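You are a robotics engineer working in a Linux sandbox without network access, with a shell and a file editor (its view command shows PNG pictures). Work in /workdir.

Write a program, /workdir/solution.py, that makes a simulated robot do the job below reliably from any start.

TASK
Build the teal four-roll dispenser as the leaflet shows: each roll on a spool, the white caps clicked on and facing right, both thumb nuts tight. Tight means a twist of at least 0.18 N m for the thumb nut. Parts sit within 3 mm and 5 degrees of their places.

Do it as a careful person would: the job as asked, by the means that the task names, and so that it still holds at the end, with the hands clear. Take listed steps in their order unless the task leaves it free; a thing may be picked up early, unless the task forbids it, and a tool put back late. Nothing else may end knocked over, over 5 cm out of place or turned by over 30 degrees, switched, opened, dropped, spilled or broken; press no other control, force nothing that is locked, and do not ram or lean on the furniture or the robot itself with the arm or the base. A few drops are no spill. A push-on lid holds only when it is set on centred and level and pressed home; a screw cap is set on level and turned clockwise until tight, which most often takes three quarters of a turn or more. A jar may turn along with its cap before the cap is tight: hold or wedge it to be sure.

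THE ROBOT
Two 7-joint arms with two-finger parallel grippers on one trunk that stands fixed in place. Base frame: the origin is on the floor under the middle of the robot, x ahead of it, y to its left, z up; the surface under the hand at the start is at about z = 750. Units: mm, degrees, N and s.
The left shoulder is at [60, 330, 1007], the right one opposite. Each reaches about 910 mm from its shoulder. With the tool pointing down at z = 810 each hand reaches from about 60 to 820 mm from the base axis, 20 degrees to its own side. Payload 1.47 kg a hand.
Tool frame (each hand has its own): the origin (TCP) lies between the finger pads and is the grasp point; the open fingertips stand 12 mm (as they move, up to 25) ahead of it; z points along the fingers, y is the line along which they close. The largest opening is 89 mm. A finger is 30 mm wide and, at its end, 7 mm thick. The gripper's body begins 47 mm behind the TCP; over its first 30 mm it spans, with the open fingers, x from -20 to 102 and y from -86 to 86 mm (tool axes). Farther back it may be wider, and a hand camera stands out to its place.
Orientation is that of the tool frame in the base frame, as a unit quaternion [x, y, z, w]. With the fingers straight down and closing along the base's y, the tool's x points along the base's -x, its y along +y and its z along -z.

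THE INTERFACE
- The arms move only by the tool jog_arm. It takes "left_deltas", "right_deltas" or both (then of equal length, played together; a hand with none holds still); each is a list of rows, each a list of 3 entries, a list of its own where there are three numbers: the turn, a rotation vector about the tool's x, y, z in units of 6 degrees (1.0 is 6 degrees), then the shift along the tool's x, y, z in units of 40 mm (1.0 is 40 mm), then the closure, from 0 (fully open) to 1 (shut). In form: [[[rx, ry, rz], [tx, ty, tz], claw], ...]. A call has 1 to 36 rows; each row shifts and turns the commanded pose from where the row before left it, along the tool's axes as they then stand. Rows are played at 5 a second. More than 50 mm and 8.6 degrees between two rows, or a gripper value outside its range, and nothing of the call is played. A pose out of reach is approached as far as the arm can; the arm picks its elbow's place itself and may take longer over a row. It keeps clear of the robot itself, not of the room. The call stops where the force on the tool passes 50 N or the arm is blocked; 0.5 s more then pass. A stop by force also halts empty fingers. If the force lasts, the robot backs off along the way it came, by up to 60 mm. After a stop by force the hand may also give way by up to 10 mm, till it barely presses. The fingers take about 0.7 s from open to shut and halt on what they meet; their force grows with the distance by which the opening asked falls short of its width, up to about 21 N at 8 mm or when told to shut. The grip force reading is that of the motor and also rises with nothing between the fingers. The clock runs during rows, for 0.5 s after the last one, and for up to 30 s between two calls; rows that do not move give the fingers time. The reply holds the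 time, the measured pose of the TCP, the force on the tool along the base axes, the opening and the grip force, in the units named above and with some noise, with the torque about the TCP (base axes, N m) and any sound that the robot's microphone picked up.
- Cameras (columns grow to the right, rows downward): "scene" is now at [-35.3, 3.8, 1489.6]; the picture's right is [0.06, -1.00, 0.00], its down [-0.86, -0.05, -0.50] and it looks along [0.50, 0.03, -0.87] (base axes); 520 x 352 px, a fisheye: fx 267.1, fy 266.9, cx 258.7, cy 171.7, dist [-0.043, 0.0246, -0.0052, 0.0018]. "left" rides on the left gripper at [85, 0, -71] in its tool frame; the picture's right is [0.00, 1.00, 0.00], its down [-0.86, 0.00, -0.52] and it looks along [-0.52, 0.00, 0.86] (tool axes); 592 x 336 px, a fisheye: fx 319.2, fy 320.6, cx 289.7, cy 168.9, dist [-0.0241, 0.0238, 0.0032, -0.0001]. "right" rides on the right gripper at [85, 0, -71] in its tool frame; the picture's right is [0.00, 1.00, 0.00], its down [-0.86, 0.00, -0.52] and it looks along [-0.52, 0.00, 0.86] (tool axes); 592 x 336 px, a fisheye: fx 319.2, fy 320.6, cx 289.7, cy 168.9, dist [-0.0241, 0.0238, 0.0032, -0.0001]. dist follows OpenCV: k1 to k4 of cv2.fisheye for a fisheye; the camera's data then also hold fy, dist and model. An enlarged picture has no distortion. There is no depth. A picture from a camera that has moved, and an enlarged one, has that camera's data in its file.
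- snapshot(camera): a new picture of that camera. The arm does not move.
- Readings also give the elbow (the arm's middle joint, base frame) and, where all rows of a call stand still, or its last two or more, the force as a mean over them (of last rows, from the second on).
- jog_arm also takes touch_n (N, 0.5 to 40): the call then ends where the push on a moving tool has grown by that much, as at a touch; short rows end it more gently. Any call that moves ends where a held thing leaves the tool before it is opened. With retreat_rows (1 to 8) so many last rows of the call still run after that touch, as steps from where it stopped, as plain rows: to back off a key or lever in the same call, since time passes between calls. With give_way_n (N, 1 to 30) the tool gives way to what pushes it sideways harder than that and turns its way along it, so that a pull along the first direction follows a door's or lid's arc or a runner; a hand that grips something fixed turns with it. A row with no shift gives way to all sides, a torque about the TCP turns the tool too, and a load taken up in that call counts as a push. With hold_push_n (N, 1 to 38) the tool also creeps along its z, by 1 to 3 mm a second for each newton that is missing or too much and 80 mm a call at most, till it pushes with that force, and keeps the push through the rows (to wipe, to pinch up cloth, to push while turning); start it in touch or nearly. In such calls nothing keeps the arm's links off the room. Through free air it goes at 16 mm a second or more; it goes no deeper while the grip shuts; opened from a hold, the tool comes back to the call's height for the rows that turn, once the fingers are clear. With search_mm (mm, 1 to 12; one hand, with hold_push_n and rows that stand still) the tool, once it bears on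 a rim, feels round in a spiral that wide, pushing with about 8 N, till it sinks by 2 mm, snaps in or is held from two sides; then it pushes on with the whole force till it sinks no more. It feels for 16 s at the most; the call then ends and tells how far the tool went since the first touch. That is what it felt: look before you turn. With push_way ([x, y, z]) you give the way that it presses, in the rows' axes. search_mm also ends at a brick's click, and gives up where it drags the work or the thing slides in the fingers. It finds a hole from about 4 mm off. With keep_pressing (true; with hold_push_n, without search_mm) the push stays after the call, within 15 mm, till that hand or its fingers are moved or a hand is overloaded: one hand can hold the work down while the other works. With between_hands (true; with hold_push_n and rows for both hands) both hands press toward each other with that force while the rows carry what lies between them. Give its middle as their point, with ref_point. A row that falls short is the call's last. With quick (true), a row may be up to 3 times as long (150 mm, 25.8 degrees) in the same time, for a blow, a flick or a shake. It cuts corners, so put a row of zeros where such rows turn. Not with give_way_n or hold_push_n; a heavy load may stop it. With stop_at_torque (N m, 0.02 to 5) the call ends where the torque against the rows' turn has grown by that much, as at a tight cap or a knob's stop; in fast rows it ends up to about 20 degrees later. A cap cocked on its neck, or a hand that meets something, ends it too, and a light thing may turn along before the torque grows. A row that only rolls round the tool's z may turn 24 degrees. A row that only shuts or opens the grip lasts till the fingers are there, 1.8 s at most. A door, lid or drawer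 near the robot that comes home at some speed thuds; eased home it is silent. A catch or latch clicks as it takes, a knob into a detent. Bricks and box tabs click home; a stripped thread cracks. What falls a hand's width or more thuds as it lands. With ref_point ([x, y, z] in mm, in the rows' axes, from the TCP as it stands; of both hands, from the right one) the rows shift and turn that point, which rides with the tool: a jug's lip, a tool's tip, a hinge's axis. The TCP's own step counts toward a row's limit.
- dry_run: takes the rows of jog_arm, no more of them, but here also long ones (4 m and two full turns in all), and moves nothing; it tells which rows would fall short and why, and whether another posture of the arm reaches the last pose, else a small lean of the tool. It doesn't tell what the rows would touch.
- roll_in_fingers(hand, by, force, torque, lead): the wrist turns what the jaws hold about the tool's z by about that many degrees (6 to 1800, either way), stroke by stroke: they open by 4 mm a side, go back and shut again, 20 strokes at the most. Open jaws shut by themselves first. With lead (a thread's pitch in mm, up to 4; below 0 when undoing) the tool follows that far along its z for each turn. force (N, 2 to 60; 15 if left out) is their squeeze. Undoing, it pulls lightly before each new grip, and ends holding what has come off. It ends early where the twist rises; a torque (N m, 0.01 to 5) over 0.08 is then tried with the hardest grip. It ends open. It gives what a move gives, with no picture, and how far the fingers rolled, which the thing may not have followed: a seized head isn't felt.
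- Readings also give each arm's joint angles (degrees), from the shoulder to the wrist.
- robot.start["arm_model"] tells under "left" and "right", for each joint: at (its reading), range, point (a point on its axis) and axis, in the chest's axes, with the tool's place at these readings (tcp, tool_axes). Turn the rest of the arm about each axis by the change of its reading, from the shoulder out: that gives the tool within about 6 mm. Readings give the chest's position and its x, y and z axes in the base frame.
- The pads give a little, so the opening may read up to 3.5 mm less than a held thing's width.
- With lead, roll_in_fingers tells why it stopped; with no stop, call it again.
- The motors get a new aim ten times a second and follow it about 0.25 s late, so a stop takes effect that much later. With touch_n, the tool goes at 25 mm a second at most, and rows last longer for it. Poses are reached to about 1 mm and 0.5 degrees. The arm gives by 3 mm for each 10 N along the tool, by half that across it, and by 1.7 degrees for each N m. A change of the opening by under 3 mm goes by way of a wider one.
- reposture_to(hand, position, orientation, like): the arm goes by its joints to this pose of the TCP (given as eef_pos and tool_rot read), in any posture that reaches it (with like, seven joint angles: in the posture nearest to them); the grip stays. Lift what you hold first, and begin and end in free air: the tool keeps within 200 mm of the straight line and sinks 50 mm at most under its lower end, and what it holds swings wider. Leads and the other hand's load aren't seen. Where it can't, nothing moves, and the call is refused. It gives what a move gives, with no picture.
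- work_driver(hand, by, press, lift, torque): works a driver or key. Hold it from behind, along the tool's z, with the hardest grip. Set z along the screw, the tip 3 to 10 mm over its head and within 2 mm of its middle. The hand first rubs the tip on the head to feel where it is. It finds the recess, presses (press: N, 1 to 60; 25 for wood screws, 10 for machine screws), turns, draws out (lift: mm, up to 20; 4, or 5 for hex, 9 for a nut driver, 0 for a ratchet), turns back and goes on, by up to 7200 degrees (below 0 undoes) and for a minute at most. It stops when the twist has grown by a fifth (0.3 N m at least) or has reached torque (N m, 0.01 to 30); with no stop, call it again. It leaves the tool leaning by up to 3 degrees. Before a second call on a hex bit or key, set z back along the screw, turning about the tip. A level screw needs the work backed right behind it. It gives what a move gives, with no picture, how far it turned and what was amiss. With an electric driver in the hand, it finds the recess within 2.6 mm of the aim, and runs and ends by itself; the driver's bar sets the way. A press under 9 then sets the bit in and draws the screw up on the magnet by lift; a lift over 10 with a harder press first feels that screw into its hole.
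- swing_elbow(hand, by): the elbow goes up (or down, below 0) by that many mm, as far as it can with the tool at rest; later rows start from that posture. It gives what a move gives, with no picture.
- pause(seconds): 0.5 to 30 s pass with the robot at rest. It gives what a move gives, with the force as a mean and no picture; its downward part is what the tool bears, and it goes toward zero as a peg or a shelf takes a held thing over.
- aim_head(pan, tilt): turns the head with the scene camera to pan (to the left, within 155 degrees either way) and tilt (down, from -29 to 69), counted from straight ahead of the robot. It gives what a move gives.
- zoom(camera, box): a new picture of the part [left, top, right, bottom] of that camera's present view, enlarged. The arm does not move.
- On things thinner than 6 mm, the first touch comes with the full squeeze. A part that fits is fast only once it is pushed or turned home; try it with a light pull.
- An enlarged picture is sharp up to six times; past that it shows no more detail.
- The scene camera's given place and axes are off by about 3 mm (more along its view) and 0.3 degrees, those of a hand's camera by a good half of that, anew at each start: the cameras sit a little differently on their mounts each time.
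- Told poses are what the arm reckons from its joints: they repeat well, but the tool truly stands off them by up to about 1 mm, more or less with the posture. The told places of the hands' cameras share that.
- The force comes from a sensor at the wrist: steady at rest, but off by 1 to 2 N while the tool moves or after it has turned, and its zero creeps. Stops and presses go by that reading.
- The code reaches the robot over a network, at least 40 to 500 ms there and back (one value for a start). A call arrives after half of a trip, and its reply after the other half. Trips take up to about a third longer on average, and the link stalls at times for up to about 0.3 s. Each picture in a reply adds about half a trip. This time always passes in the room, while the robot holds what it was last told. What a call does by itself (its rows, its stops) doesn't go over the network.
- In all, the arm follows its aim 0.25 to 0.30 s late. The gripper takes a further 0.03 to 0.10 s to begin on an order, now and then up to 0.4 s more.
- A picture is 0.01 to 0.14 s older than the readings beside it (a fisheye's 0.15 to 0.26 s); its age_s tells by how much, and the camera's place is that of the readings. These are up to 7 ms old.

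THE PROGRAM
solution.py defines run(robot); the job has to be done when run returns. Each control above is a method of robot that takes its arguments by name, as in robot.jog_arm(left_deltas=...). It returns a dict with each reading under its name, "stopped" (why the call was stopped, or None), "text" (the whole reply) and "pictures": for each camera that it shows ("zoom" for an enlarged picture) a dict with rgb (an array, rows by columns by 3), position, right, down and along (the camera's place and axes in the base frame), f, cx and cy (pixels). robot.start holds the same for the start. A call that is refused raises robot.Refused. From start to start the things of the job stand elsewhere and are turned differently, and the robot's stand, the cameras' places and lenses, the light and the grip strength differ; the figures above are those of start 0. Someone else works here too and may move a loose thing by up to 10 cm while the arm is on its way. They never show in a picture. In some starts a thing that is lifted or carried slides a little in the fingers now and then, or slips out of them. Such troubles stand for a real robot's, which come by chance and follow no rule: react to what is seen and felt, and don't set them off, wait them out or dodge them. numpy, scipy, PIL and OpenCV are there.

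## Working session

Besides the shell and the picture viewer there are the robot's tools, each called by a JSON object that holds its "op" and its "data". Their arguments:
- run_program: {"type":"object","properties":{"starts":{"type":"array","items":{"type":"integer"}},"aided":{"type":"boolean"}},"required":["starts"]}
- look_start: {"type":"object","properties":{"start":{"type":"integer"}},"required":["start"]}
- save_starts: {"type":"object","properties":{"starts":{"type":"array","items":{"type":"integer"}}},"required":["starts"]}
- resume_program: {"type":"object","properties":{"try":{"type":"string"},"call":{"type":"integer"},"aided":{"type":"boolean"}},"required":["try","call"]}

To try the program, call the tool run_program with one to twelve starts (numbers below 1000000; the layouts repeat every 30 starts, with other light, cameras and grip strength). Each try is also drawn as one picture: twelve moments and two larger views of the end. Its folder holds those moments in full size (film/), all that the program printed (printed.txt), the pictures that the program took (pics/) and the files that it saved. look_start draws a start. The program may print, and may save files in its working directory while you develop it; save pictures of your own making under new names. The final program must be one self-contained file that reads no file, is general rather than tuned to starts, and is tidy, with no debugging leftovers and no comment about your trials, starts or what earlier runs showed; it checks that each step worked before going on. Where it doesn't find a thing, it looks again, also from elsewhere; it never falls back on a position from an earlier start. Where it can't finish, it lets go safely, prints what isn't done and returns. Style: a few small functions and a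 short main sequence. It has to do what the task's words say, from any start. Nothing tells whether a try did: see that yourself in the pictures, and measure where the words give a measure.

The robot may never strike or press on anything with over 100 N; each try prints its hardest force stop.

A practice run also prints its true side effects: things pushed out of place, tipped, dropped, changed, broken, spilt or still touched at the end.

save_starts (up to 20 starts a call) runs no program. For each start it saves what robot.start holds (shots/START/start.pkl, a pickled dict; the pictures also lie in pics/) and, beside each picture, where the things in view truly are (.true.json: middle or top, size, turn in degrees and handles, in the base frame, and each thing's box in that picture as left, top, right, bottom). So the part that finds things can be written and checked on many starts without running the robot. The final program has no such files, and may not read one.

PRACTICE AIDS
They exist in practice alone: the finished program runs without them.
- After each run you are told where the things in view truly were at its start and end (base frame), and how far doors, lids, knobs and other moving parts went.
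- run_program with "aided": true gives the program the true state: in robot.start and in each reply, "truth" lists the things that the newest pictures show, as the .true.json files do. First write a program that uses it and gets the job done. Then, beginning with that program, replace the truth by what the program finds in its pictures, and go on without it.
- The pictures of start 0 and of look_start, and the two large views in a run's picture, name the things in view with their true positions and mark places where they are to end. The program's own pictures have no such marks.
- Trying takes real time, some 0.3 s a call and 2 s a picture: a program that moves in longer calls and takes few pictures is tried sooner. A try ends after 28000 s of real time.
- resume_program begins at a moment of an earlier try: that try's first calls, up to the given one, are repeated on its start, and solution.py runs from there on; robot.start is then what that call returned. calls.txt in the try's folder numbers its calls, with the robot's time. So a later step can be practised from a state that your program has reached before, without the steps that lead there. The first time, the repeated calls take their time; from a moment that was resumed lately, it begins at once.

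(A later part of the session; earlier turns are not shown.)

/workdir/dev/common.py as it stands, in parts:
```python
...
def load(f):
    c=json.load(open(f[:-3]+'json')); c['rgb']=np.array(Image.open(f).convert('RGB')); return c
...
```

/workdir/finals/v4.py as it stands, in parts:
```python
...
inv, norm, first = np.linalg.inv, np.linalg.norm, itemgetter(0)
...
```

{"op": "run_program", "data": {"starts": [5011,5012,5013,5014,5015,5016,5017,5018,5019,5021,5022,5023]}}

```text
start 5011: the program ran to its end; ended at 1314 s after 650 calls; force stops 0; side effects: none; picture: runs/065_start5011/film.png
truly, at the start (base frame, mm): reel support middle [762.0, -122.0, 785.0], turned 180.0 degrees; reel support middle [720.0, -122.0, 785.0], turned 180.0 degrees; reel support middle [678.0, -122.0, 785.0], turned 180.0 degrees; tape spool middle [652.0, 167.0, 765.0], turned 106.0 degrees; orange tape roll middle [700.0, 11.0, 759.0], turned 154.0 degrees; tape spool middle [570.0, 133.0, 771.0], turned -180.0 degrees; green tape roll middle [356.0, 124.0, 759.0], turned -179.0 degrees; tape spool middle [500.0, 133.0, 771.0], turned -180.0 degrees; cream tape roll middle [750.0, 125.0, 759.0], turned 14.0 degrees; tape spool middle [430.0, 133.0, 771.0], turned -180.0 degrees; blue tape roll middle [795.0, -20.0, 759.0], turned 55.0 degrees; tear plate middle [535.0, 61.0, 764.0], turned 180.0 degrees; spool cap middle [323.0, 43.0, 765.0], turned -180.0 degrees; spool cap middle [323.0, -27.0, 765.0], turned 180.0 degrees; spool cap middle [323.0, -97.0, 765.0], turned 180.0 degrees; spool cap middle [323.0, -167.0, 765.0], turned -180.0 degrees
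truly, at the end (base frame, mm): reel support middle [492.0, -108.0, 787.0], turned -180.0 degrees; reel support middle [578.0, -108.0, 787.0], turned -180.0 degrees; reel support middle [535.0, -108.0, 787.0], turned -180.0 degrees; tape spool middle [605.0, -108.0, 806.0], turned 90.0 degrees; orange tape roll middle [600.0, -108.0, 805.0], turned 90.0 degrees; tape spool middle [519.0, -107.0, 806.0], turned 90.0 degrees; green tape roll middle [557.0, -108.0, 805.0], turned -90.0 degrees; tape spool middle [476.0, -108.0, 806.0], turned 89.0 degrees; cream tape roll middle [514.0, -108.0, 805.0], turned -90.0 degrees; tape spool middle [562.0, -108.0, 806.0], turned -91.0 degrees; blue tape roll middle [471.0, -108.0, 805.0], turned 91.0 degrees; tear plate middle [535.0, -9.0, 807.0], turned -180.0 degrees; spool cap middle [547.0, -108.0, 806.0], turned -91.0 degrees; spool cap middle [589.0, -108.0, 806.0], turned -90.0 degrees; spool cap middle [504.0, -107.0, 806.0], turned 94.0 degrees; spool cap middle [461.0, -108.0, 806.0], turned 90.0 degrees
The dispenser is built.

start 5012: the program ran to its end; ended at 1243 s after 646 calls; force stops 0; side effects: none; picture: runs/065_start5012/film.png
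truly, at the start (base frame, mm): reel support middle [762.0, -122.0, 785.0], turned 180.0 degrees; reel support middle [720.0, -122.0, 785.0], turned 180.0 degrees; reel support middle [678.0, -122.0, 785.0], turned 180.0 degrees; tape spool middle [640.0, 133.0, 771.0], turned 180.0 degrees; orange tape roll middle [685.0, 12.0, 759.0], turned 178.0 degrees; tape spool middle [570.0, 133.0, 771.0], turned 180.0 degrees; green tape roll middle [332.0, 145.0, 759.0], turned -6.0 degrees; tape spool middle [500.0, 133.0, 771.0], turned 180.0 degrees; cream tape roll middle [724.0, 94.0, 759.0], turned 177.0 degrees; tape spool middle [430.0, 133.0, 771.0], turned 180.0 degrees; blue tape roll middle [791.0, -12.0, 759.0], turned -29.0 degrees; tear plate middle [477.0, 73.0, 763.0], turned -175.0 degrees; spool cap middle [323.0, 43.0, 765.0], turned 180.0 degrees; spool cap middle [323.0, -27.0, 765.0], turned 180.0 degrees; spool cap middle [323.0, -97.0, 765.0], turned 180.0 degrees; spool cap middle [323.0, -167.0, 765.0], turned 180.0 degrees
truly, at the end (base frame, mm): reel support middle [492.0, -109.0, 787.0], turned -180.0 degrees; reel support middle [578.0, -109.0, 787.0], turned -180.0 degrees; reel support middle [535.0, -109.0, 787.0], turned -180.0 degrees; tape spool middle [605.0, -108.0, 806.0], turned 90.0 degrees; orange tape roll middle [600.0, -108.0, 805.0], turned 90.0 degrees; tape spool middle [519.0, -108.0, 806.0], turned 90.0 degrees; green tape roll middle [557.0, -109.0, 805.0], turned 90.0 degrees; tape spool middle [475.0, -109.0, 806.0], turned 90.0 degrees; cream tape roll middle [514.0, -108.0, 805.0], turned -90.0 degrees; tape spool middle [562.0, -109.0, 806.0], turned -90.0 degrees; blue tape roll middle [470.0, -109.0,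 805.0], turned -90.0 degrees; tear plate middle [534.0, -9.0, 807.0], turned -180.0 degrees; spool cap middle [460.0, -109.0, 806.0], turned 90.0 degrees; spool cap middle [546.0, -109.0, 806.0], turned -90.0 degrees; spool cap middle [590.0, -108.0, 806.0], turned -90.0 degrees; spool cap middle [503.0, -108.0, 806.0], turned 90.0 degrees
The dispenser is built.

start 5013: the program ran to its end; ended at 1298 s after 635 calls; force stops 0; side effects: none; picture: runs/065_start5013/film.png
truly, at the start (base frame, mm): reel support middle [762.0, -122.0, 785.0], turned 180.0 degrees; reel support middle [720.0, -122.0, 785.0], turned 180.0 degrees; reel support middle [678.0, -122.0, 785.0], turned 180.0 degrees; tape spool middle [640.0, 133.0, 771.0], turned 180.0 degrees; orange tape roll middle [682.0, 53.0, 759.0], turned -180.0 degrees; tape spool middle [570.0, 133.0, 771.0], turned -180.0 degrees; green tape roll middle [333.0, 127.0, 759.0], turned 6.0 degrees; tape spool middle [500.0, 133.0, 771.0], turned -180.0 degrees; cream tape roll middle [759.0, 163.0, 759.0], turned -17.0 degrees; tape spool middle [430.0, 133.0, 771.0], turned -180.0 degrees; blue tape roll middle [776.0, 46.0, 759.0], turned -148.0 degrees; tear plate middle [535.0, 61.0, 764.0], turned 180.0 degrees; spool cap middle [323.0, 43.0, 765.0], turned -180.0 degrees; spool cap middle [323.0, -27.0, 765.0], turned 180.0 degrees; spool cap middle [323.0, -97.0, 765.0], turned 180.0 degrees; spool cap middle [323.0, -167.0, 765.0], turned -180.0 degrees
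truly, at the end (base frame, mm): reel support middle [492.0, -108.0, 787.0], turned -180.0 degrees; reel support middle [578.0, -108.0, 787.0], turned -180.0 degrees; reel support middle [535.0, -108.0, 787.0], turned -180.0 degrees; tape spool middle [604.0, -107.0, 806.0], turned 90.0 degrees; orange tape roll middle [599.0, -107.0, 805.0], turned 90.0 degrees; tape spool middle [519.0, -108.0, 806.0], turned 90.0 degrees; green tape roll middle [557.0, -108.0, 805.0], turned 91.0 degrees; tape spool middle [475.0, -108.0, 806.0], turned 91.0 degrees; cream tape roll middle [514.0, -108.0, 805.0], turned -90.0 degrees; tape spool middle [562.0, -108.0, 806.0], turned -89.0 degrees; blue tape roll middle [470.0, -108.0, 805.0], turned 89.0 degrees; tear plate middle [534.0, -8.0, 807.0], turned -180.0 degrees; spool cap middle [460.0, -108.0, 806.0], turned 91.0 degrees; spool cap middle [546.0, -108.0, 806.0], turned 90.0 degrees; spool cap middle [504.0, -108.0, 806.0], turned 90.0 degrees; spool cap middle [589.0, -107.0, 806.0], turned -90.0 degrees
The dispenser is built.

start 5014: the program ran to its end; ended at 1338 s after 667 calls; force stops 0; side effects: none; picture: runs/065_start5014/film.png
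truly, at the start (base frame, mm): reel support middle [762.0, -172.0, 785.0], turned 180.0 degrees; reel support middle [720.0, -172.0, 785.0], turned 180.0 degrees; reel support middle [678.0, -172.0, 785.0], turned 180.0 degrees; tape spool middle [640.0, 83.0, 771.0], turned 180.0 degrees; orange tape roll middle [710.0, 10.0, 759.0], turned -179.0 degrees; tape spool middle [570.0, 83.0, 771.0], turned -180.0 degrees; green tape roll middle [301.0, 93.0, 759.0], turned 121.0 degrees; tape spool middle [500.0, 83.0, 771.0], turned -180.0 degrees; cream tape roll middle [796.0, 33.0, 759.0], turned -60.0 degrees; tape spool middle [430.0, 83.0, 771.0], turned -180.0 degrees; blue tape roll middle [810.0, -67.0, 759.0], turned 75.0 degrees; tear plate middle [540.0, 18.0, 764.0], turned 179.0 degrees; spool cap middle [323.0, -7.0, 765.0], turned -180.0 degrees; spool cap middle [323.0, -77.0, 765.0], turned 180.0 degrees; spool cap middle [323.0, -147.0, 765.0], turned 180.0 degrees; spool cap middle [294.0, -245.0, 760.0], turned 61.0 degrees
truly, at the end (base frame, mm): reel support middle [535.0, -158.0, 787.0], turned 180.0 degrees; reel support middle [578.0, -158.0, 787.0], turned 180.0 degrees; reel support middle [492.0, -158.0, 787.0], turned 180.0 degrees; tape spool middle [605.0, -158.0, 806.0], turned 89.0 degrees; orange tape roll middle [600.0, -158.0, 805.0], turned 89.0 degrees; tape spool middle [519.0, -157.0, 806.0], turned 90.0 degrees; green tape roll middle [557.0, -158.0, 805.0], turned -90.0 degrees; tape spool middle [476.0, -158.0, 806.0], turned 90.0 degrees; cream tape roll middle [514.0, -158.0, 805.0], turned 90.0 degrees; tape spool middle [562.0, -158.0, 806.0], turned -90.0 degrees; blue tape roll middle [471.0, -157.0, 805.0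], turned 90.0 degrees; tear plate middle [535.0, -59.0, 807.0], turned 180.0 degrees; spool cap middle [461.0, -158.0, 806.0], turned 90.0 degrees; spool cap middle [504.0, -157.0, 806.0], turned 90.0 degrees; spool cap middle [546.0, -158.0, 806.0], turned 90.0 degrees; spool cap middle [590.0, -158.0, 806.0], turned 89.0 degrees
thumb nut 2: the fingers did not close on it
The dispenser is built.

start 5015: the program ran to its end; ended at 1403 s after 660 calls; force stops 0; side effects: none; picture: runs/065_start5015/film.png
truly, at the start (base frame, mm): reel support middle [762.0, -122.0, 785.0], turned 180.0 degrees; reel support middle [720.0, -122.0, 785.0], turned 180.0 degrees; reel support middle [678.0, -122.0, 785.0], turned 180.0 degrees; tape spool middle [640.0, 133.0, 771.0], turned 180.0 degrees; orange tape roll middle [675.0, 59.0, 759.0], turned 175.0 degrees; tape spool middle [570.0, 133.0, 771.0], turned 180.0 degrees; green tape roll middle [322.0, 142.0, 759.0], turned -11.0 degrees; tape spool middle [500.0, 133.0, 771.0], turned 180.0 degrees; cream tape roll middle [790.0, 143.0, 759.0], turned 41.0 degrees; tape spool middle [430.0, 133.0, 771.0], turned 180.0 degrees; blue tape roll middle [755.0, 23.0, 759.0], turned -178.0 degrees; tear plate middle [519.0, 76.0, 764.0], turned 179.0 degrees; spool cap middle [323.0, 43.0, 765.0], turned 180.0 degrees; spool cap middle [323.0, -27.0, 765.0], turned 180.0 degrees; spool cap middle [323.0, -97.0, 765.0], turned 180.0 degrees; spool cap middle [297.0, -200.0, 760.0], turned -6.0 degrees
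truly, at the end (base frame, mm): reel support middle [492.0, -109.0, 787.0], turned -180.0 degrees; reel support middle [578.0, -108.0, 787.0], turned -180.0 degrees; reel support middle [535.0, -108.0, 787.0], turned -180.0 degrees; tape spool middle [604.0, -108.0, 806.0], turned 90.0 degrees; orange tape roll middle [599.0, -108.0, 805.0], turned 90.0 degrees; tape spool middle [519.0, -108.0, 806.0], turned 90.0 degrees; green tape roll middle [556.0, -108.0, 805.0], turned 90.0 degrees; tape spool middle [475.0, -108.0, 806.0], turned 90.0 degrees; cream tape roll middle [513.0, -108.0, 805.0], turned 90.0 degrees; tape spool middle [561.0, -108.0, 806.0], turned -90.0 degrees; blue tape roll middle [470.0, -108.0, 805.0], turned 90.0 degrees; tear plate middle [534.0, -9.0, 807.0], turned -180.0 degrees; spool cap middle [546.0, -108.0, 806.0], turned 90.0 degrees; spool cap middle [460.0, -108.0, 806.0], turned 90.0 degrees; spool cap middle [503.0, -108.0, 806.0], turned 90.0 degrees; spool cap middle [589.0, -108.0, 806.0], turned -90.0 degrees
making the green reel: the fingers did not close on it
The dispenser is built.

start 5016: the program ran to its end; ended at 1526 s after 631 calls; force stops 0; side effects: none; picture: runs/065_start5016/film.png
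truly, at the start (base frame, mm): reel support middle [762.0, -122.0, 785.0], turned 180.0 degrees; reel support middle [720.0, -122.0, 785.0], turned 180.0 degrees; reel support middle [678.0, -122.0, 785.0], turned 180.0 degrees; tape spool middle [640.0, 133.0, 771.0], turned 180.0 degrees; orange tape roll middle [697.0, -4.0, 759.0], turned 163.0 degrees; tape spool middle [570.0, 133.0, 771.0], turned -180.0 degrees; green tape roll middle [293.0, 119.0, 759.0], turned 10.0 degrees; tape spool middle [500.0, 133.0, 771.0], turned -180.0 degrees; cream tape roll middle [721.0, 122.0, 759.0], turned -139.0 degrees; tape spool middle [430.0, 133.0, 771.0], turned -180.0 degrees; blue tape roll middle [790.0, 7.0, 759.0], turned 47.0 degrees; tear plate middle [497.0, 72.0, 764.0], turned -177.0 degrees; spool cap middle [323.0, 43.0, 765.0], turned -180.0 degrees; spool cap middle [323.0, -27.0, 765.0], turned 180.0 degrees; spool cap middle [323.0, -97.0, 765.0], turned 180.0 degrees; spool cap middle [323.0, -167.0, 765.0], turned -180.0 degrees
truly, at the end (base frame, mm): reel support middle [490.0, -109.0, 787.0], turned 179.0 degrees; reel support middle [576.0, -110.0, 787.0], turned 180.0 degrees; reel support middle [533.0, -110.0, 787.0], turned 180.0 degrees; tape spool middle [602.0, -110.0, 806.0], turned 89.0 degrees; orange tape roll middle [596.0, -110.0, 805.0], turned 90.0 degrees; tape spool middle [516.0, -109.0, 806.0], turned 89.0 degrees; green tape roll middle [553.0, -110.0, 805.0], turned -91.0 degrees; tape spool middle [473.0, -109.0, 806.0], turned 89.0 degrees; cream tape roll middle [511.0, -109.0, 805.0], turned -91.0 degrees; tape spool middle [559.0, -110.0, 806.0], turned -91.0 degrees; blue tape roll middle [467.0, -109.0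, 805.0], turned -91.0 degrees; tear plate middle [534.0, -10.0, 807.0], turned 179.0 degrees; spool cap middle [457.0, -109.0, 806.0], turned 89.0 degrees; spool cap middle [586.0, -110.0, 806.0], turned -90.0 degrees; spool cap middle [543.0, -110.0, 806.0], turned 90.0 degrees; spool cap middle [501.0, -109.0, 806.0], turned 89.0 degrees
The dispenser is built.

start 5017: the program ran to its end; ended at 1291 s after 662 calls; force stops 0; side effects: none; picture: runs/065_start5017/film.png
truly, at the start (base frame, mm): reel support middle [762.0, -122.0, 785.0], turned 180.0 degrees; reel support middle [720.0, -122.0, 785.0], turned 180.0 degrees; reel support middle [678.0, -122.0, 785.0], turned 180.0 degrees; tape spool middle [640.0, 133.0, 771.0], turned 180.0 degrees; orange tape roll middle [702.0, -25.0, 759.0], turned -180.0 degrees; tape spool middle [570.0, 133.0, 771.0], turned 180.0 degrees; green tape roll middle [322.0, 118.0, 759.0], turned 180.0 degrees; tape spool middle [500.0, 133.0, 771.0], turned 180.0 degrees; cream tape roll middle [767.0, 148.0, 759.0], turned -166.0 degrees; tape spool middle [430.0, 133.0, 771.0], turned 180.0 degrees; blue tape roll middle [754.0, 60.0, 759.0], turned -16.0 degrees; tear plate middle [535.0, 61.0, 764.0], turned 180.0 degrees; spool cap middle [323.0, 43.0, 765.0], turned 180.0 degrees; spool cap middle [323.0, -27.0, 765.0], turned 180.0 degrees; spool cap middle [323.0, -97.0, 765.0], turned 180.0 degrees; spool cap middle [323.0, -167.0, 765.0], turned 180.0 degrees
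truly, at the end (base frame, mm): reel support middle [491.0, -108.0, 787.0], turned 180.0 degrees; reel support middle [578.0, -108.0, 787.0], turned -180.0 degrees; reel support middle [535.0, -108.0, 787.0], turned 180.0 degrees; tape spool middle [605.0, -108.0, 806.0], turned 90.0 degrees; orange tape roll middle [600.0, -108.0, 805.0], turned 90.0 degrees; tape spool middle [519.0, -108.0, 806.0], turned 90.0 degrees; green tape roll middle [557.0, -109.0, 805.0], turned 90.0 degrees; tape spool middle [475.0, -108.0, 806.0], turned 90.0 degrees; cream tape roll middle [513.0, -108.0, 805.0], turned 90.0 degrees; tape spool middle [562.0, -109.0, 806.0], turned -90.0 degrees; blue tape roll middle [471.0, -108.0, 805.0], turned 90.0 degrees; tear plate middle [534.0, -9.0, 807.0], turned 180.0 degrees; spool cap middle [503.0, -108.0, 806.0], turned 90.0 degrees; spool cap middle [546.0, -109.0, 806.0], turned -90.0 degrees; spool cap middle [589.0, -108.0, 806.0], turned 90.0 degrees; spool cap middle [460.0, -108.0, 806.0], turned 90.0 degrees
making the blue reel: the fingers did not close on it
The dispenser is built.

start 5018: the program ran to its end; ended at 1390 s after 716 calls; force stops 0; side effects: none; picture: runs/065_start5018/film.png
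truly, at the start (base frame, mm): reel support middle [762.0, -122.0, 785.0], turned 180.0 degrees; reel support middle [720.0, -122.0, 785.0], turned 180.0 degrees; reel support middle [678.0, -122.0, 785.0], turned 180.0 degrees; tape spool middle [640.0, 106.0, 767.0], turned -76.0 degrees; orange tape roll middle [682.0, 24.0, 759.0], turned 176.0 degrees; tape spool middle [570.0, 133.0, 771.0], turned 180.0 degrees; green tape roll middle [350.0, 150.0, 759.0], turned -44.0 degrees; tape spool middle [500.0, 133.0, 771.0], turned 180.0 degrees; cream tape roll middle [776.0, 114.0, 759.0], turned -158.0 degrees; tape spool middle [393.0, 60.0, 765.0], turned 159.0 degrees; blue tape roll middle [769.0, -14.0, 759.0], turned 175.0 degrees; tear plate middle [535.0, 61.0, 764.0], turned 180.0 degrees; spool cap middle [323.0, 43.0, 765.0], turned 180.0 degrees; spool cap middle [323.0, -27.0, 765.0], turned 180.0 degrees; spool cap middle [323.0, -97.0, 765.0], turned 180.0 degrees; spool cap middle [323.0, -167.0, 765.0], turned 180.0 degrees
truly, at the end (base frame, mm): reel support middle [492.0, -108.0, 787.0], turned -180.0 degrees; reel support middle [578.0, -108.0, 787.0], turned 180.0 degrees; reel support middle [535.0, -108.0, 787.0], turned -180.0 degrees; tape spool middle [605.0, -108.0, 806.0], turned 90.0 degrees; orange tape roll middle [600.0, -108.0, 805.0], turned 90.0 degrees; tape spool middle [519.0, -108.0, 806.0], turned 90.0 degrees; green tape roll middle [557.0, -108.0, 805.0], turned -90.0 degrees; tape spool middle [475.0, -108.0, 806.0], turned 90.0 degrees; cream tape roll middle [512.0, -108.0, 805.0], turned 89.0 degrees; tape spool middle [562.0, -108.0, 806.0], turned 90.0 degrees; blue tape roll middle [469.0, -108.0, 805.0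], turned 90.0 degrees; tear plate middle [535.0, -8.0, 807.0], turned -180.0 degrees; spool cap middle [459.0, -108.0, 806.0], turned 90.0 degrees; spool cap middle [547.0, -108.0, 806.0], turned 90.0 degrees; spool cap middle [589.0, -108.0, 806.0], turned -90.0 degrees; spool cap middle [502.0, -108.0, 806.0], turned 89.0 degrees
making the orange reel: it tipped over in the fingers
making the orange reel: it slipped out of the fingers
hanging the green reel: it tipped over in the fingers
The dispenser is built.

start 5019: the program ran to its end; ended at 1876 s after 937 calls; force stops 0; side effects: none; picture: runs/065_start5019/film.png
truly, at the start (base frame, mm): reel support middle [762.0, -222.0, 785.0], turned 180.0 degrees; reel support middle [720.0, -222.0, 785.0], turned 180.0 degrees; reel support middle [678.0, -222.0, 785.0], turned 180.0 degrees; tape spool middle [640.0, 33.0, 771.0], turned 180.0 degrees; orange tape roll middle [677.0, -82.0, 759.0], turned -178.0 degrees; tape spool middle [570.0, 33.0, 771.0], turned -180.0 degrees; green tape roll middle [299.0, 88.0, 759.0], turned -130.0 degrees; tape spool middle [484.0, 77.0, 765.0], turned -163.0 degrees; cream tape roll middle [793.0, 9.0, 759.0], turned 180.0 degrees; tape spool middle [392.0, 40.0, 765.0], turned -91.0 degrees; blue tape roll middle [782.0, -82.0, 759.0], turned -122.0 degrees; tear plate middle [535.0, -39.0, 764.0], turned 180.0 degrees; spool cap middle [323.0, -57.0, 765.0], turned -180.0 degrees; spool cap middle [323.0, -127.0, 765.0], turned 180.0 degrees; spool cap middle [323.0, -197.0, 765.0], turned 180.0 degrees; spool cap middle [300.0, -266.0, 761.0], turned 114.0 degrees
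truly, at the end (base frame, mm): reel support middle [535.0, -207.0, 787.0], turned -179.0 degrees; reel support middle [578.0, -207.0, 787.0], turned -180.0 degrees; reel support middle [492.0, -208.0, 787.0], turned -179.0 degrees; tape spool middle [604.0, -207.0, 806.0], turned 90.0 degrees; orange tape roll middle [599.0, -208.0, 805.0], turned 90.0 degrees; tape spool middle [518.0, -208.0, 806.0], turned 90.0 degrees; green tape roll middle [557.0, -207.0, 805.0], turned -90.0 degrees; tape spool middle [475.0, -208.0, 806.0], turned 91.0 degrees; cream tape roll middle [513.0, -208.0, 805.0], turned 91.0 degrees; tape spool middle [562.0, -207.0, 806.0], turned -90.0 degrees; blue tape roll middle [470.0, -209.0, 805.0], turned 91.0 degrees; tear plate middle [533.0, -108.0, 807.0], turned -180.0 degrees; spool cap middle [547.0, -207.0, 806.0], turned 90.0 degrees; spool cap middle [502.0, -208.0, 806.0], turned 90.0 degrees; spool cap middle [460.0, -209.0, 806.0], turned 91.0 degrees; spool cap middle [589.0, -207.0, 806.0], turned 90.0 degrees
thumb nut 2: it slipped out of the fingers
thumb nut 2: the thumb nut had to be set down first
making the orange reel: it slipped out of the fingers
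hanging the green reel: it slipped out of the fingers
hanging the green reel: the green reel had to be set down first
making the blue reel: the fingers did not close on it
making the blue reel: it tipped over in the fingers
making the blue reel: it slipped out of the fingers
The dispenser is built.

start 5021: the program ran to its end; ended at 1377 s after 664 calls; force stops 0; side effects: none; picture: runs/065_start5021/film.png
truly, at the start (base frame, mm): reel support middle [762.0, -172.0, 785.0], turned 180.0 degrees; reel support middle [720.0, -172.0, 785.0], turned 180.0 degrees; reel support middle [678.0, -172.0, 785.0], turned 180.0 degrees; tape spool middle [641.0, 126.0, 765.0], turned 158.0 degrees; orange tape roll middle [699.0, -84.0, 759.0], turned 91.0 degrees; tape spool middle [570.0, 83.0, 771.0], turned 180.0 degrees; green tape roll middle [338.0, 83.0, 759.0], turned -177.0 degrees; tape spool middle [500.0, 83.0, 771.0], turned 180.0 degrees; cream tape roll middle [813.0, 73.0, 759.0], turned -96.0 degrees; tape spool middle [430.0, 83.0, 771.0], turned 180.0 degrees; blue tape roll middle [796.0, -27.0, 759.0], turned -6.0 degrees; tear plate middle [501.0, 21.0, 764.0], turned -177.0 degrees; spool cap middle [323.0, -7.0, 765.0], turned 180.0 degrees; spool cap middle [323.0, -77.0, 765.0], turned 180.0 degrees; spool cap middle [323.0, -147.0, 765.0], turned 180.0 degrees; spool cap middle [312.0, -246.0, 761.0], turned -32.0 degrees
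truly, at the end (base frame, mm): reel support middle [535.0, -158.0, 787.0], turned -180.0 degrees; reel support middle [578.0, -158.0, 787.0], turned -180.0 degrees; reel support middle [492.0, -158.0, 787.0], turned -180.0 degrees; tape spool middle [604.0, -157.0, 806.0], turned 90.0 degrees; orange tape roll middle [599.0, -157.0, 805.0], turned 90.0 degrees; tape spool middle [519.0, -158.0, 806.0], turned 90.0 degrees; green tape roll middle [556.0, -158.0, 805.0], turned -89.0 degrees; tape spool middle [475.0, -158.0, 806.0], turned 90.0 degrees; cream tape roll middle [513.0, -158.0, 805.0], turned 90.0 degrees; tape spool middle [562.0, -158.0, 806.0], turned -89.0 degrees; blue tape roll middle [469.0, -158.0, 805.0], turned -90.0 degrees; tear plate middle [535.0, -59.0, 807.0], turned -180.0 degrees; spool cap middle [546.0, -158.0, 806.0], turned 90.0 degrees; spool cap middle [503.0, -158.0, 806.0], turned 90.0 degrees; spool cap middle [588.0, -157.0, 806.0], turned -90.0 degrees; spool cap middle [459.0, -158.0, 806.0], turned 91.0 degrees
The dispenser is built.

start 5022: the program ran to its end; ended at 1296 s after 679 calls; force stops 0; side effects: none; picture: runs/065_start5022/film.png
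truly, at the start (base frame, mm): reel support middle [762.0, -122.0, 785.0], turned 180.0 degrees; reel support middle [720.0, -122.0, 785.0], turned 180.0 degrees; reel support middle [678.0, -122.0, 785.0], turned 180.0 degrees; tape spool middle [646.0, 165.0, 766.0], turned -123.0 degrees; orange tape roll middle [691.0, 54.0, 759.0], turned -172.0 degrees; tape spool middle [570.0, 133.0, 771.0], turned 180.0 degrees; green tape roll middle [327.0, 156.0, 759.0], turned 92.0 degrees; tape spool middle [500.0, 133.0, 771.0], turned 180.0 degrees; cream tape roll middle [789.0, 137.0, 759.0], turned 146.0 degrees; tape spool middle [412.0, 156.0, 767.0], turned -83.0 degrees; blue tape roll middle [793.0, 2.0, 759.0], turned -136.0 degrees; tear plate middle [538.0, 76.0, 764.0], turned -177.0 degrees; spool cap middle [323.0, 43.0, 765.0], turned 180.0 degrees; spool cap middle [323.0, -27.0, 765.0], turned 180.0 degrees; spool cap middle [323.0, -97.0, 765.0], turned 180.0 degrees; spool cap middle [315.0, -208.0, 760.0], turned 108.0 degrees
truly, at the end (base frame, mm): reel support middle [492.0, -108.0, 787.0], turned -180.0 degrees; reel support middle [577.0, -108.0, 787.0], turned 180.0 degrees; reel support middle [535.0, -108.0, 787.0], turned 180.0 degrees; tape spool middle [603.0, -108.0, 806.0], turned 89.0 degrees; orange tape roll middle [598.0, -107.0, 805.0], turned 89.0 degrees; tape spool middle [518.0, -107.0, 806.0], turned 90.0 degrees; green tape roll middle [556.0, -107.0, 805.0], turned -90.0 degrees; tape spool middle [474.0, -108.0, 806.0], turned 90.0 degrees; cream tape roll middle [513.0, -107.0, 805.0], turned 90.0 degrees; tape spool middle [561.0, -107.0, 806.0], turned 90.0 degrees; blue tape roll middle [469.0, -107.0, 805.0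], turned -90.0 degrees; tear plate middle [534.0, -8.0, 807.0], turned 180.0 degrees; spool cap middle [459.0, -108.0, 806.0], turned 90.0 degrees; spool cap middle [546.0, -107.0, 806.0], turned 90.0 degrees; spool cap middle [588.0, -107.0, 806.0], turned -90.0 degrees; spool cap middle [503.0, -107.0, 806.0], turned 90.0 degrees
The dispenser is built.

start 5023: the program ran to its end; ended at 1251 s after 629 calls; force stops 0; side effects: none; picture: runs/065_start5023/film.png
truly, at the start (base frame, mm): reel support middle [762.0, -122.0, 785.0], turned 180.0 degrees; reel support middle [720.0, -122.0, 785.0], turned 180.0 degrees; reel support middle [678.0, -122.0, 785.0], turned 180.0 degrees; tape spool middle [640.0, 133.0, 771.0], turned 180.0 degrees; orange tape roll middle [725.0, 46.0, 759.0], turned -178.0 degrees; tape spool middle [570.0, 133.0, 771.0], turned -180.0 degrees; green tape roll middle [331.0, 126.0, 759.0], turned 169.0 degrees; tape spool middle [500.0, 133.0, 771.0], turned -180.0 degrees; cream tape roll middle [752.0, 143.0, 759.0], turned -118.0 degrees; tape spool middle [430.0, 133.0, 771.0], turned -180.0 degrees; blue tape roll middle [796.0, -41.0, 759.0], turned 115.0 degrees; tear plate middle [540.0, 80.0, 764.0], turned -180.0 degrees; spool cap middle [323.0, 43.0, 765.0], turned -180.0 degrees; spool cap middle [323.0, -27.0, 765.0], turned 180.0 degrees; spool cap middle [323.0, -97.0, 765.0], turned 180.0 degrees; spool cap middle [285.0, -195.0, 759.0], turned 147.0 degrees
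truly, at the end (base frame, mm): reel support middle [492.0, -109.0, 787.0], turned -179.0 degrees; reel support middle [578.0, -109.0, 787.0], turned -179.0 degrees; reel support middle [535.0, -109.0, 787.0], turned -179.0 degrees; tape spool middle [604.0, -109.0, 806.0], turned 91.0 degrees; orange tape roll middle [599.0, -109.0, 805.0], turned 91.0 degrees; tape spool middle [519.0, -109.0, 806.0], turned 91.0 degrees; green tape roll middle [556.0, -108.0, 805.0], turned -89.0 degrees; tape spool middle [474.0, -109.0, 806.0], turned 90.0 degrees; cream tape roll middle [514.0, -109.0, 805.0], turned -90.0 degrees; tape spool middle [561.0, -108.0, 806.0], turned 90.0 degrees; blue tape roll middle [469.0, -109.0, 805.0], turned 91.0 degrees; tear plate middle [535.0, -9.0, 807.0], turned -180.0 degrees; spool cap middle [459.0, -109.0, 806.0], turned 90.0 degrees; spool cap middle [546.0, -108.0, 806.0], turned 91.0 degrees; spool cap middle [504.0, -109.0, 806.0], turned 91.0 degrees; spool cap middle [589.0, -109.0, 806.0], turned 91.0 degrees
The dispenser is built.
```

```bash
cd /workdir && for d in runs/065_*; do awk -v d=$d '{if($4=="roll_in_fingers"){s+=$2-t; n++} else if(n){printf "%.0f(%d) ",s,n; s=0;n=0}; t=$2} END{print d}' $d/calls.txt; done; timeout 400 python - <<'E'
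import cv2,glob,json,numpy as np
import solution as S
offs={'5014':-50,'5019':-100,'5021':-50,'4016':-100}
tiles=[]
for d in sorted(glob.glob('runs/065_*')):
    fs=sorted(glob.glob(d+'/pics/*_zoom.png'),key=lambda f:int(f.split('/')[-1].split('_')[0]))
    for f in reversed(fs):
        j=json.load(open(f[:-4]+'.json'))
        if j['position'][2]>1400: break
    im=cv2.imread(f)
    p=np.array([535,-55+offs.get(d[-4:],0),800])-j['position']
    u=j['cx']+j['f']*p@j['right']/(p@j['along']); v=j['cy']+j['f']*p@j['down']/(p@j['along'])
    s=int(j['f']*125/np.linalg.norm(p))
    t=cv2.resize(im[int(v)-s:int(v)+s,int(u)-s:int(u)+s],(300,300),interpolation=cv2.INTER_CUBIC)[:,30:140]
    t=np.hstack([t,cv2.resize(cv2.imread(fs[-1]),(300,300),interpolation=cv2.INTER_AREA)[:,:230]])
    cv2.putText(t,d[-4:],(4,18),0,0.6,(0,255,255),2); tiles.append(t)
cv2.imwrite('pics/m.png',np.vstack([np.hstack(tiles[i:i+4]) for i in (0,4,8)]))
E
cmp solution.py runs/065_start5011/solution.py && cmp solution.py finals/v4.py && echo same; python dev/lint.py
```

```text
156(3) 148(3) runs/065_start5011
154(3) 154(3) runs/065_start5012
156(3) 157(3) runs/065_start5013
154(3) 155(3) runs/065_start5014
154(3) 153(3) runs/065_start5015
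156(3) 154(3) runs/065_start5016
162(3) 145(3) runs/065_start5017
157(3) 162(3) runs/065_start5018
154(3) 153(3) runs/065_start5019
156(3) 155(3) runs/065_start5021
156(3) 159(3) runs/065_start5022
156(3) 156(3) runs/065_start5023
same
1501 lines; long: [] 3+blank: [] trail: []
unused: []
undefined: set()
longest: [(18, 'approach'), (18, 'grasps'), (18, 'take_stock'), (19, '__init__'), (21, 'solve'), (23, 'find')]
```

View /workdir/pics/m.png

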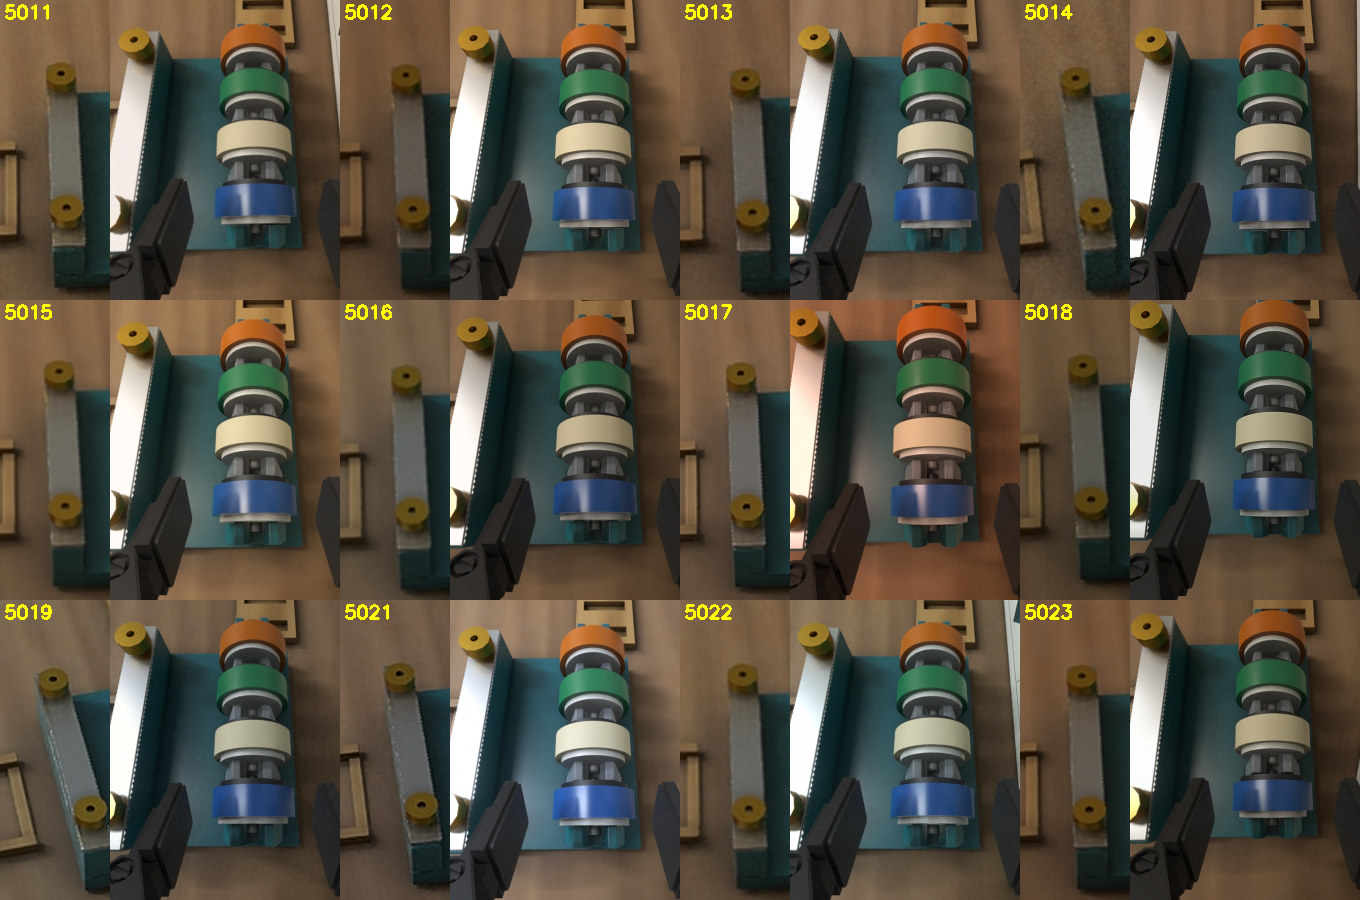

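```bash
cd /workdir && cat runs/06[35]_*/printed.txt | sed 's/^[^:]*: //' | sort | uniq -c | sort -rn; grep -l "slipped out" runs/06[35]_*/printed.txt; cmp solution.py runs/065_start5023/solution.py && echo "final file = tested file"
```

```text
     24 The dispenser is built.
      6 it slipped out of the fingers
      4 the fingers did not close on it
      3 it tipped over in the fingers
      1 there is no way to grip it
      1 the thumb nut is not where it was expected
      1 the thumb nut had to be set down first
      1 the green roll is not where it was expected
      1 the green reel had to be set down first
      1 the cap had to be set down first
runs/063_start4030/printed.txt
runs/065_start5018/printed.txt
runs/065_start5019/printed.txt
final file = tested file
```

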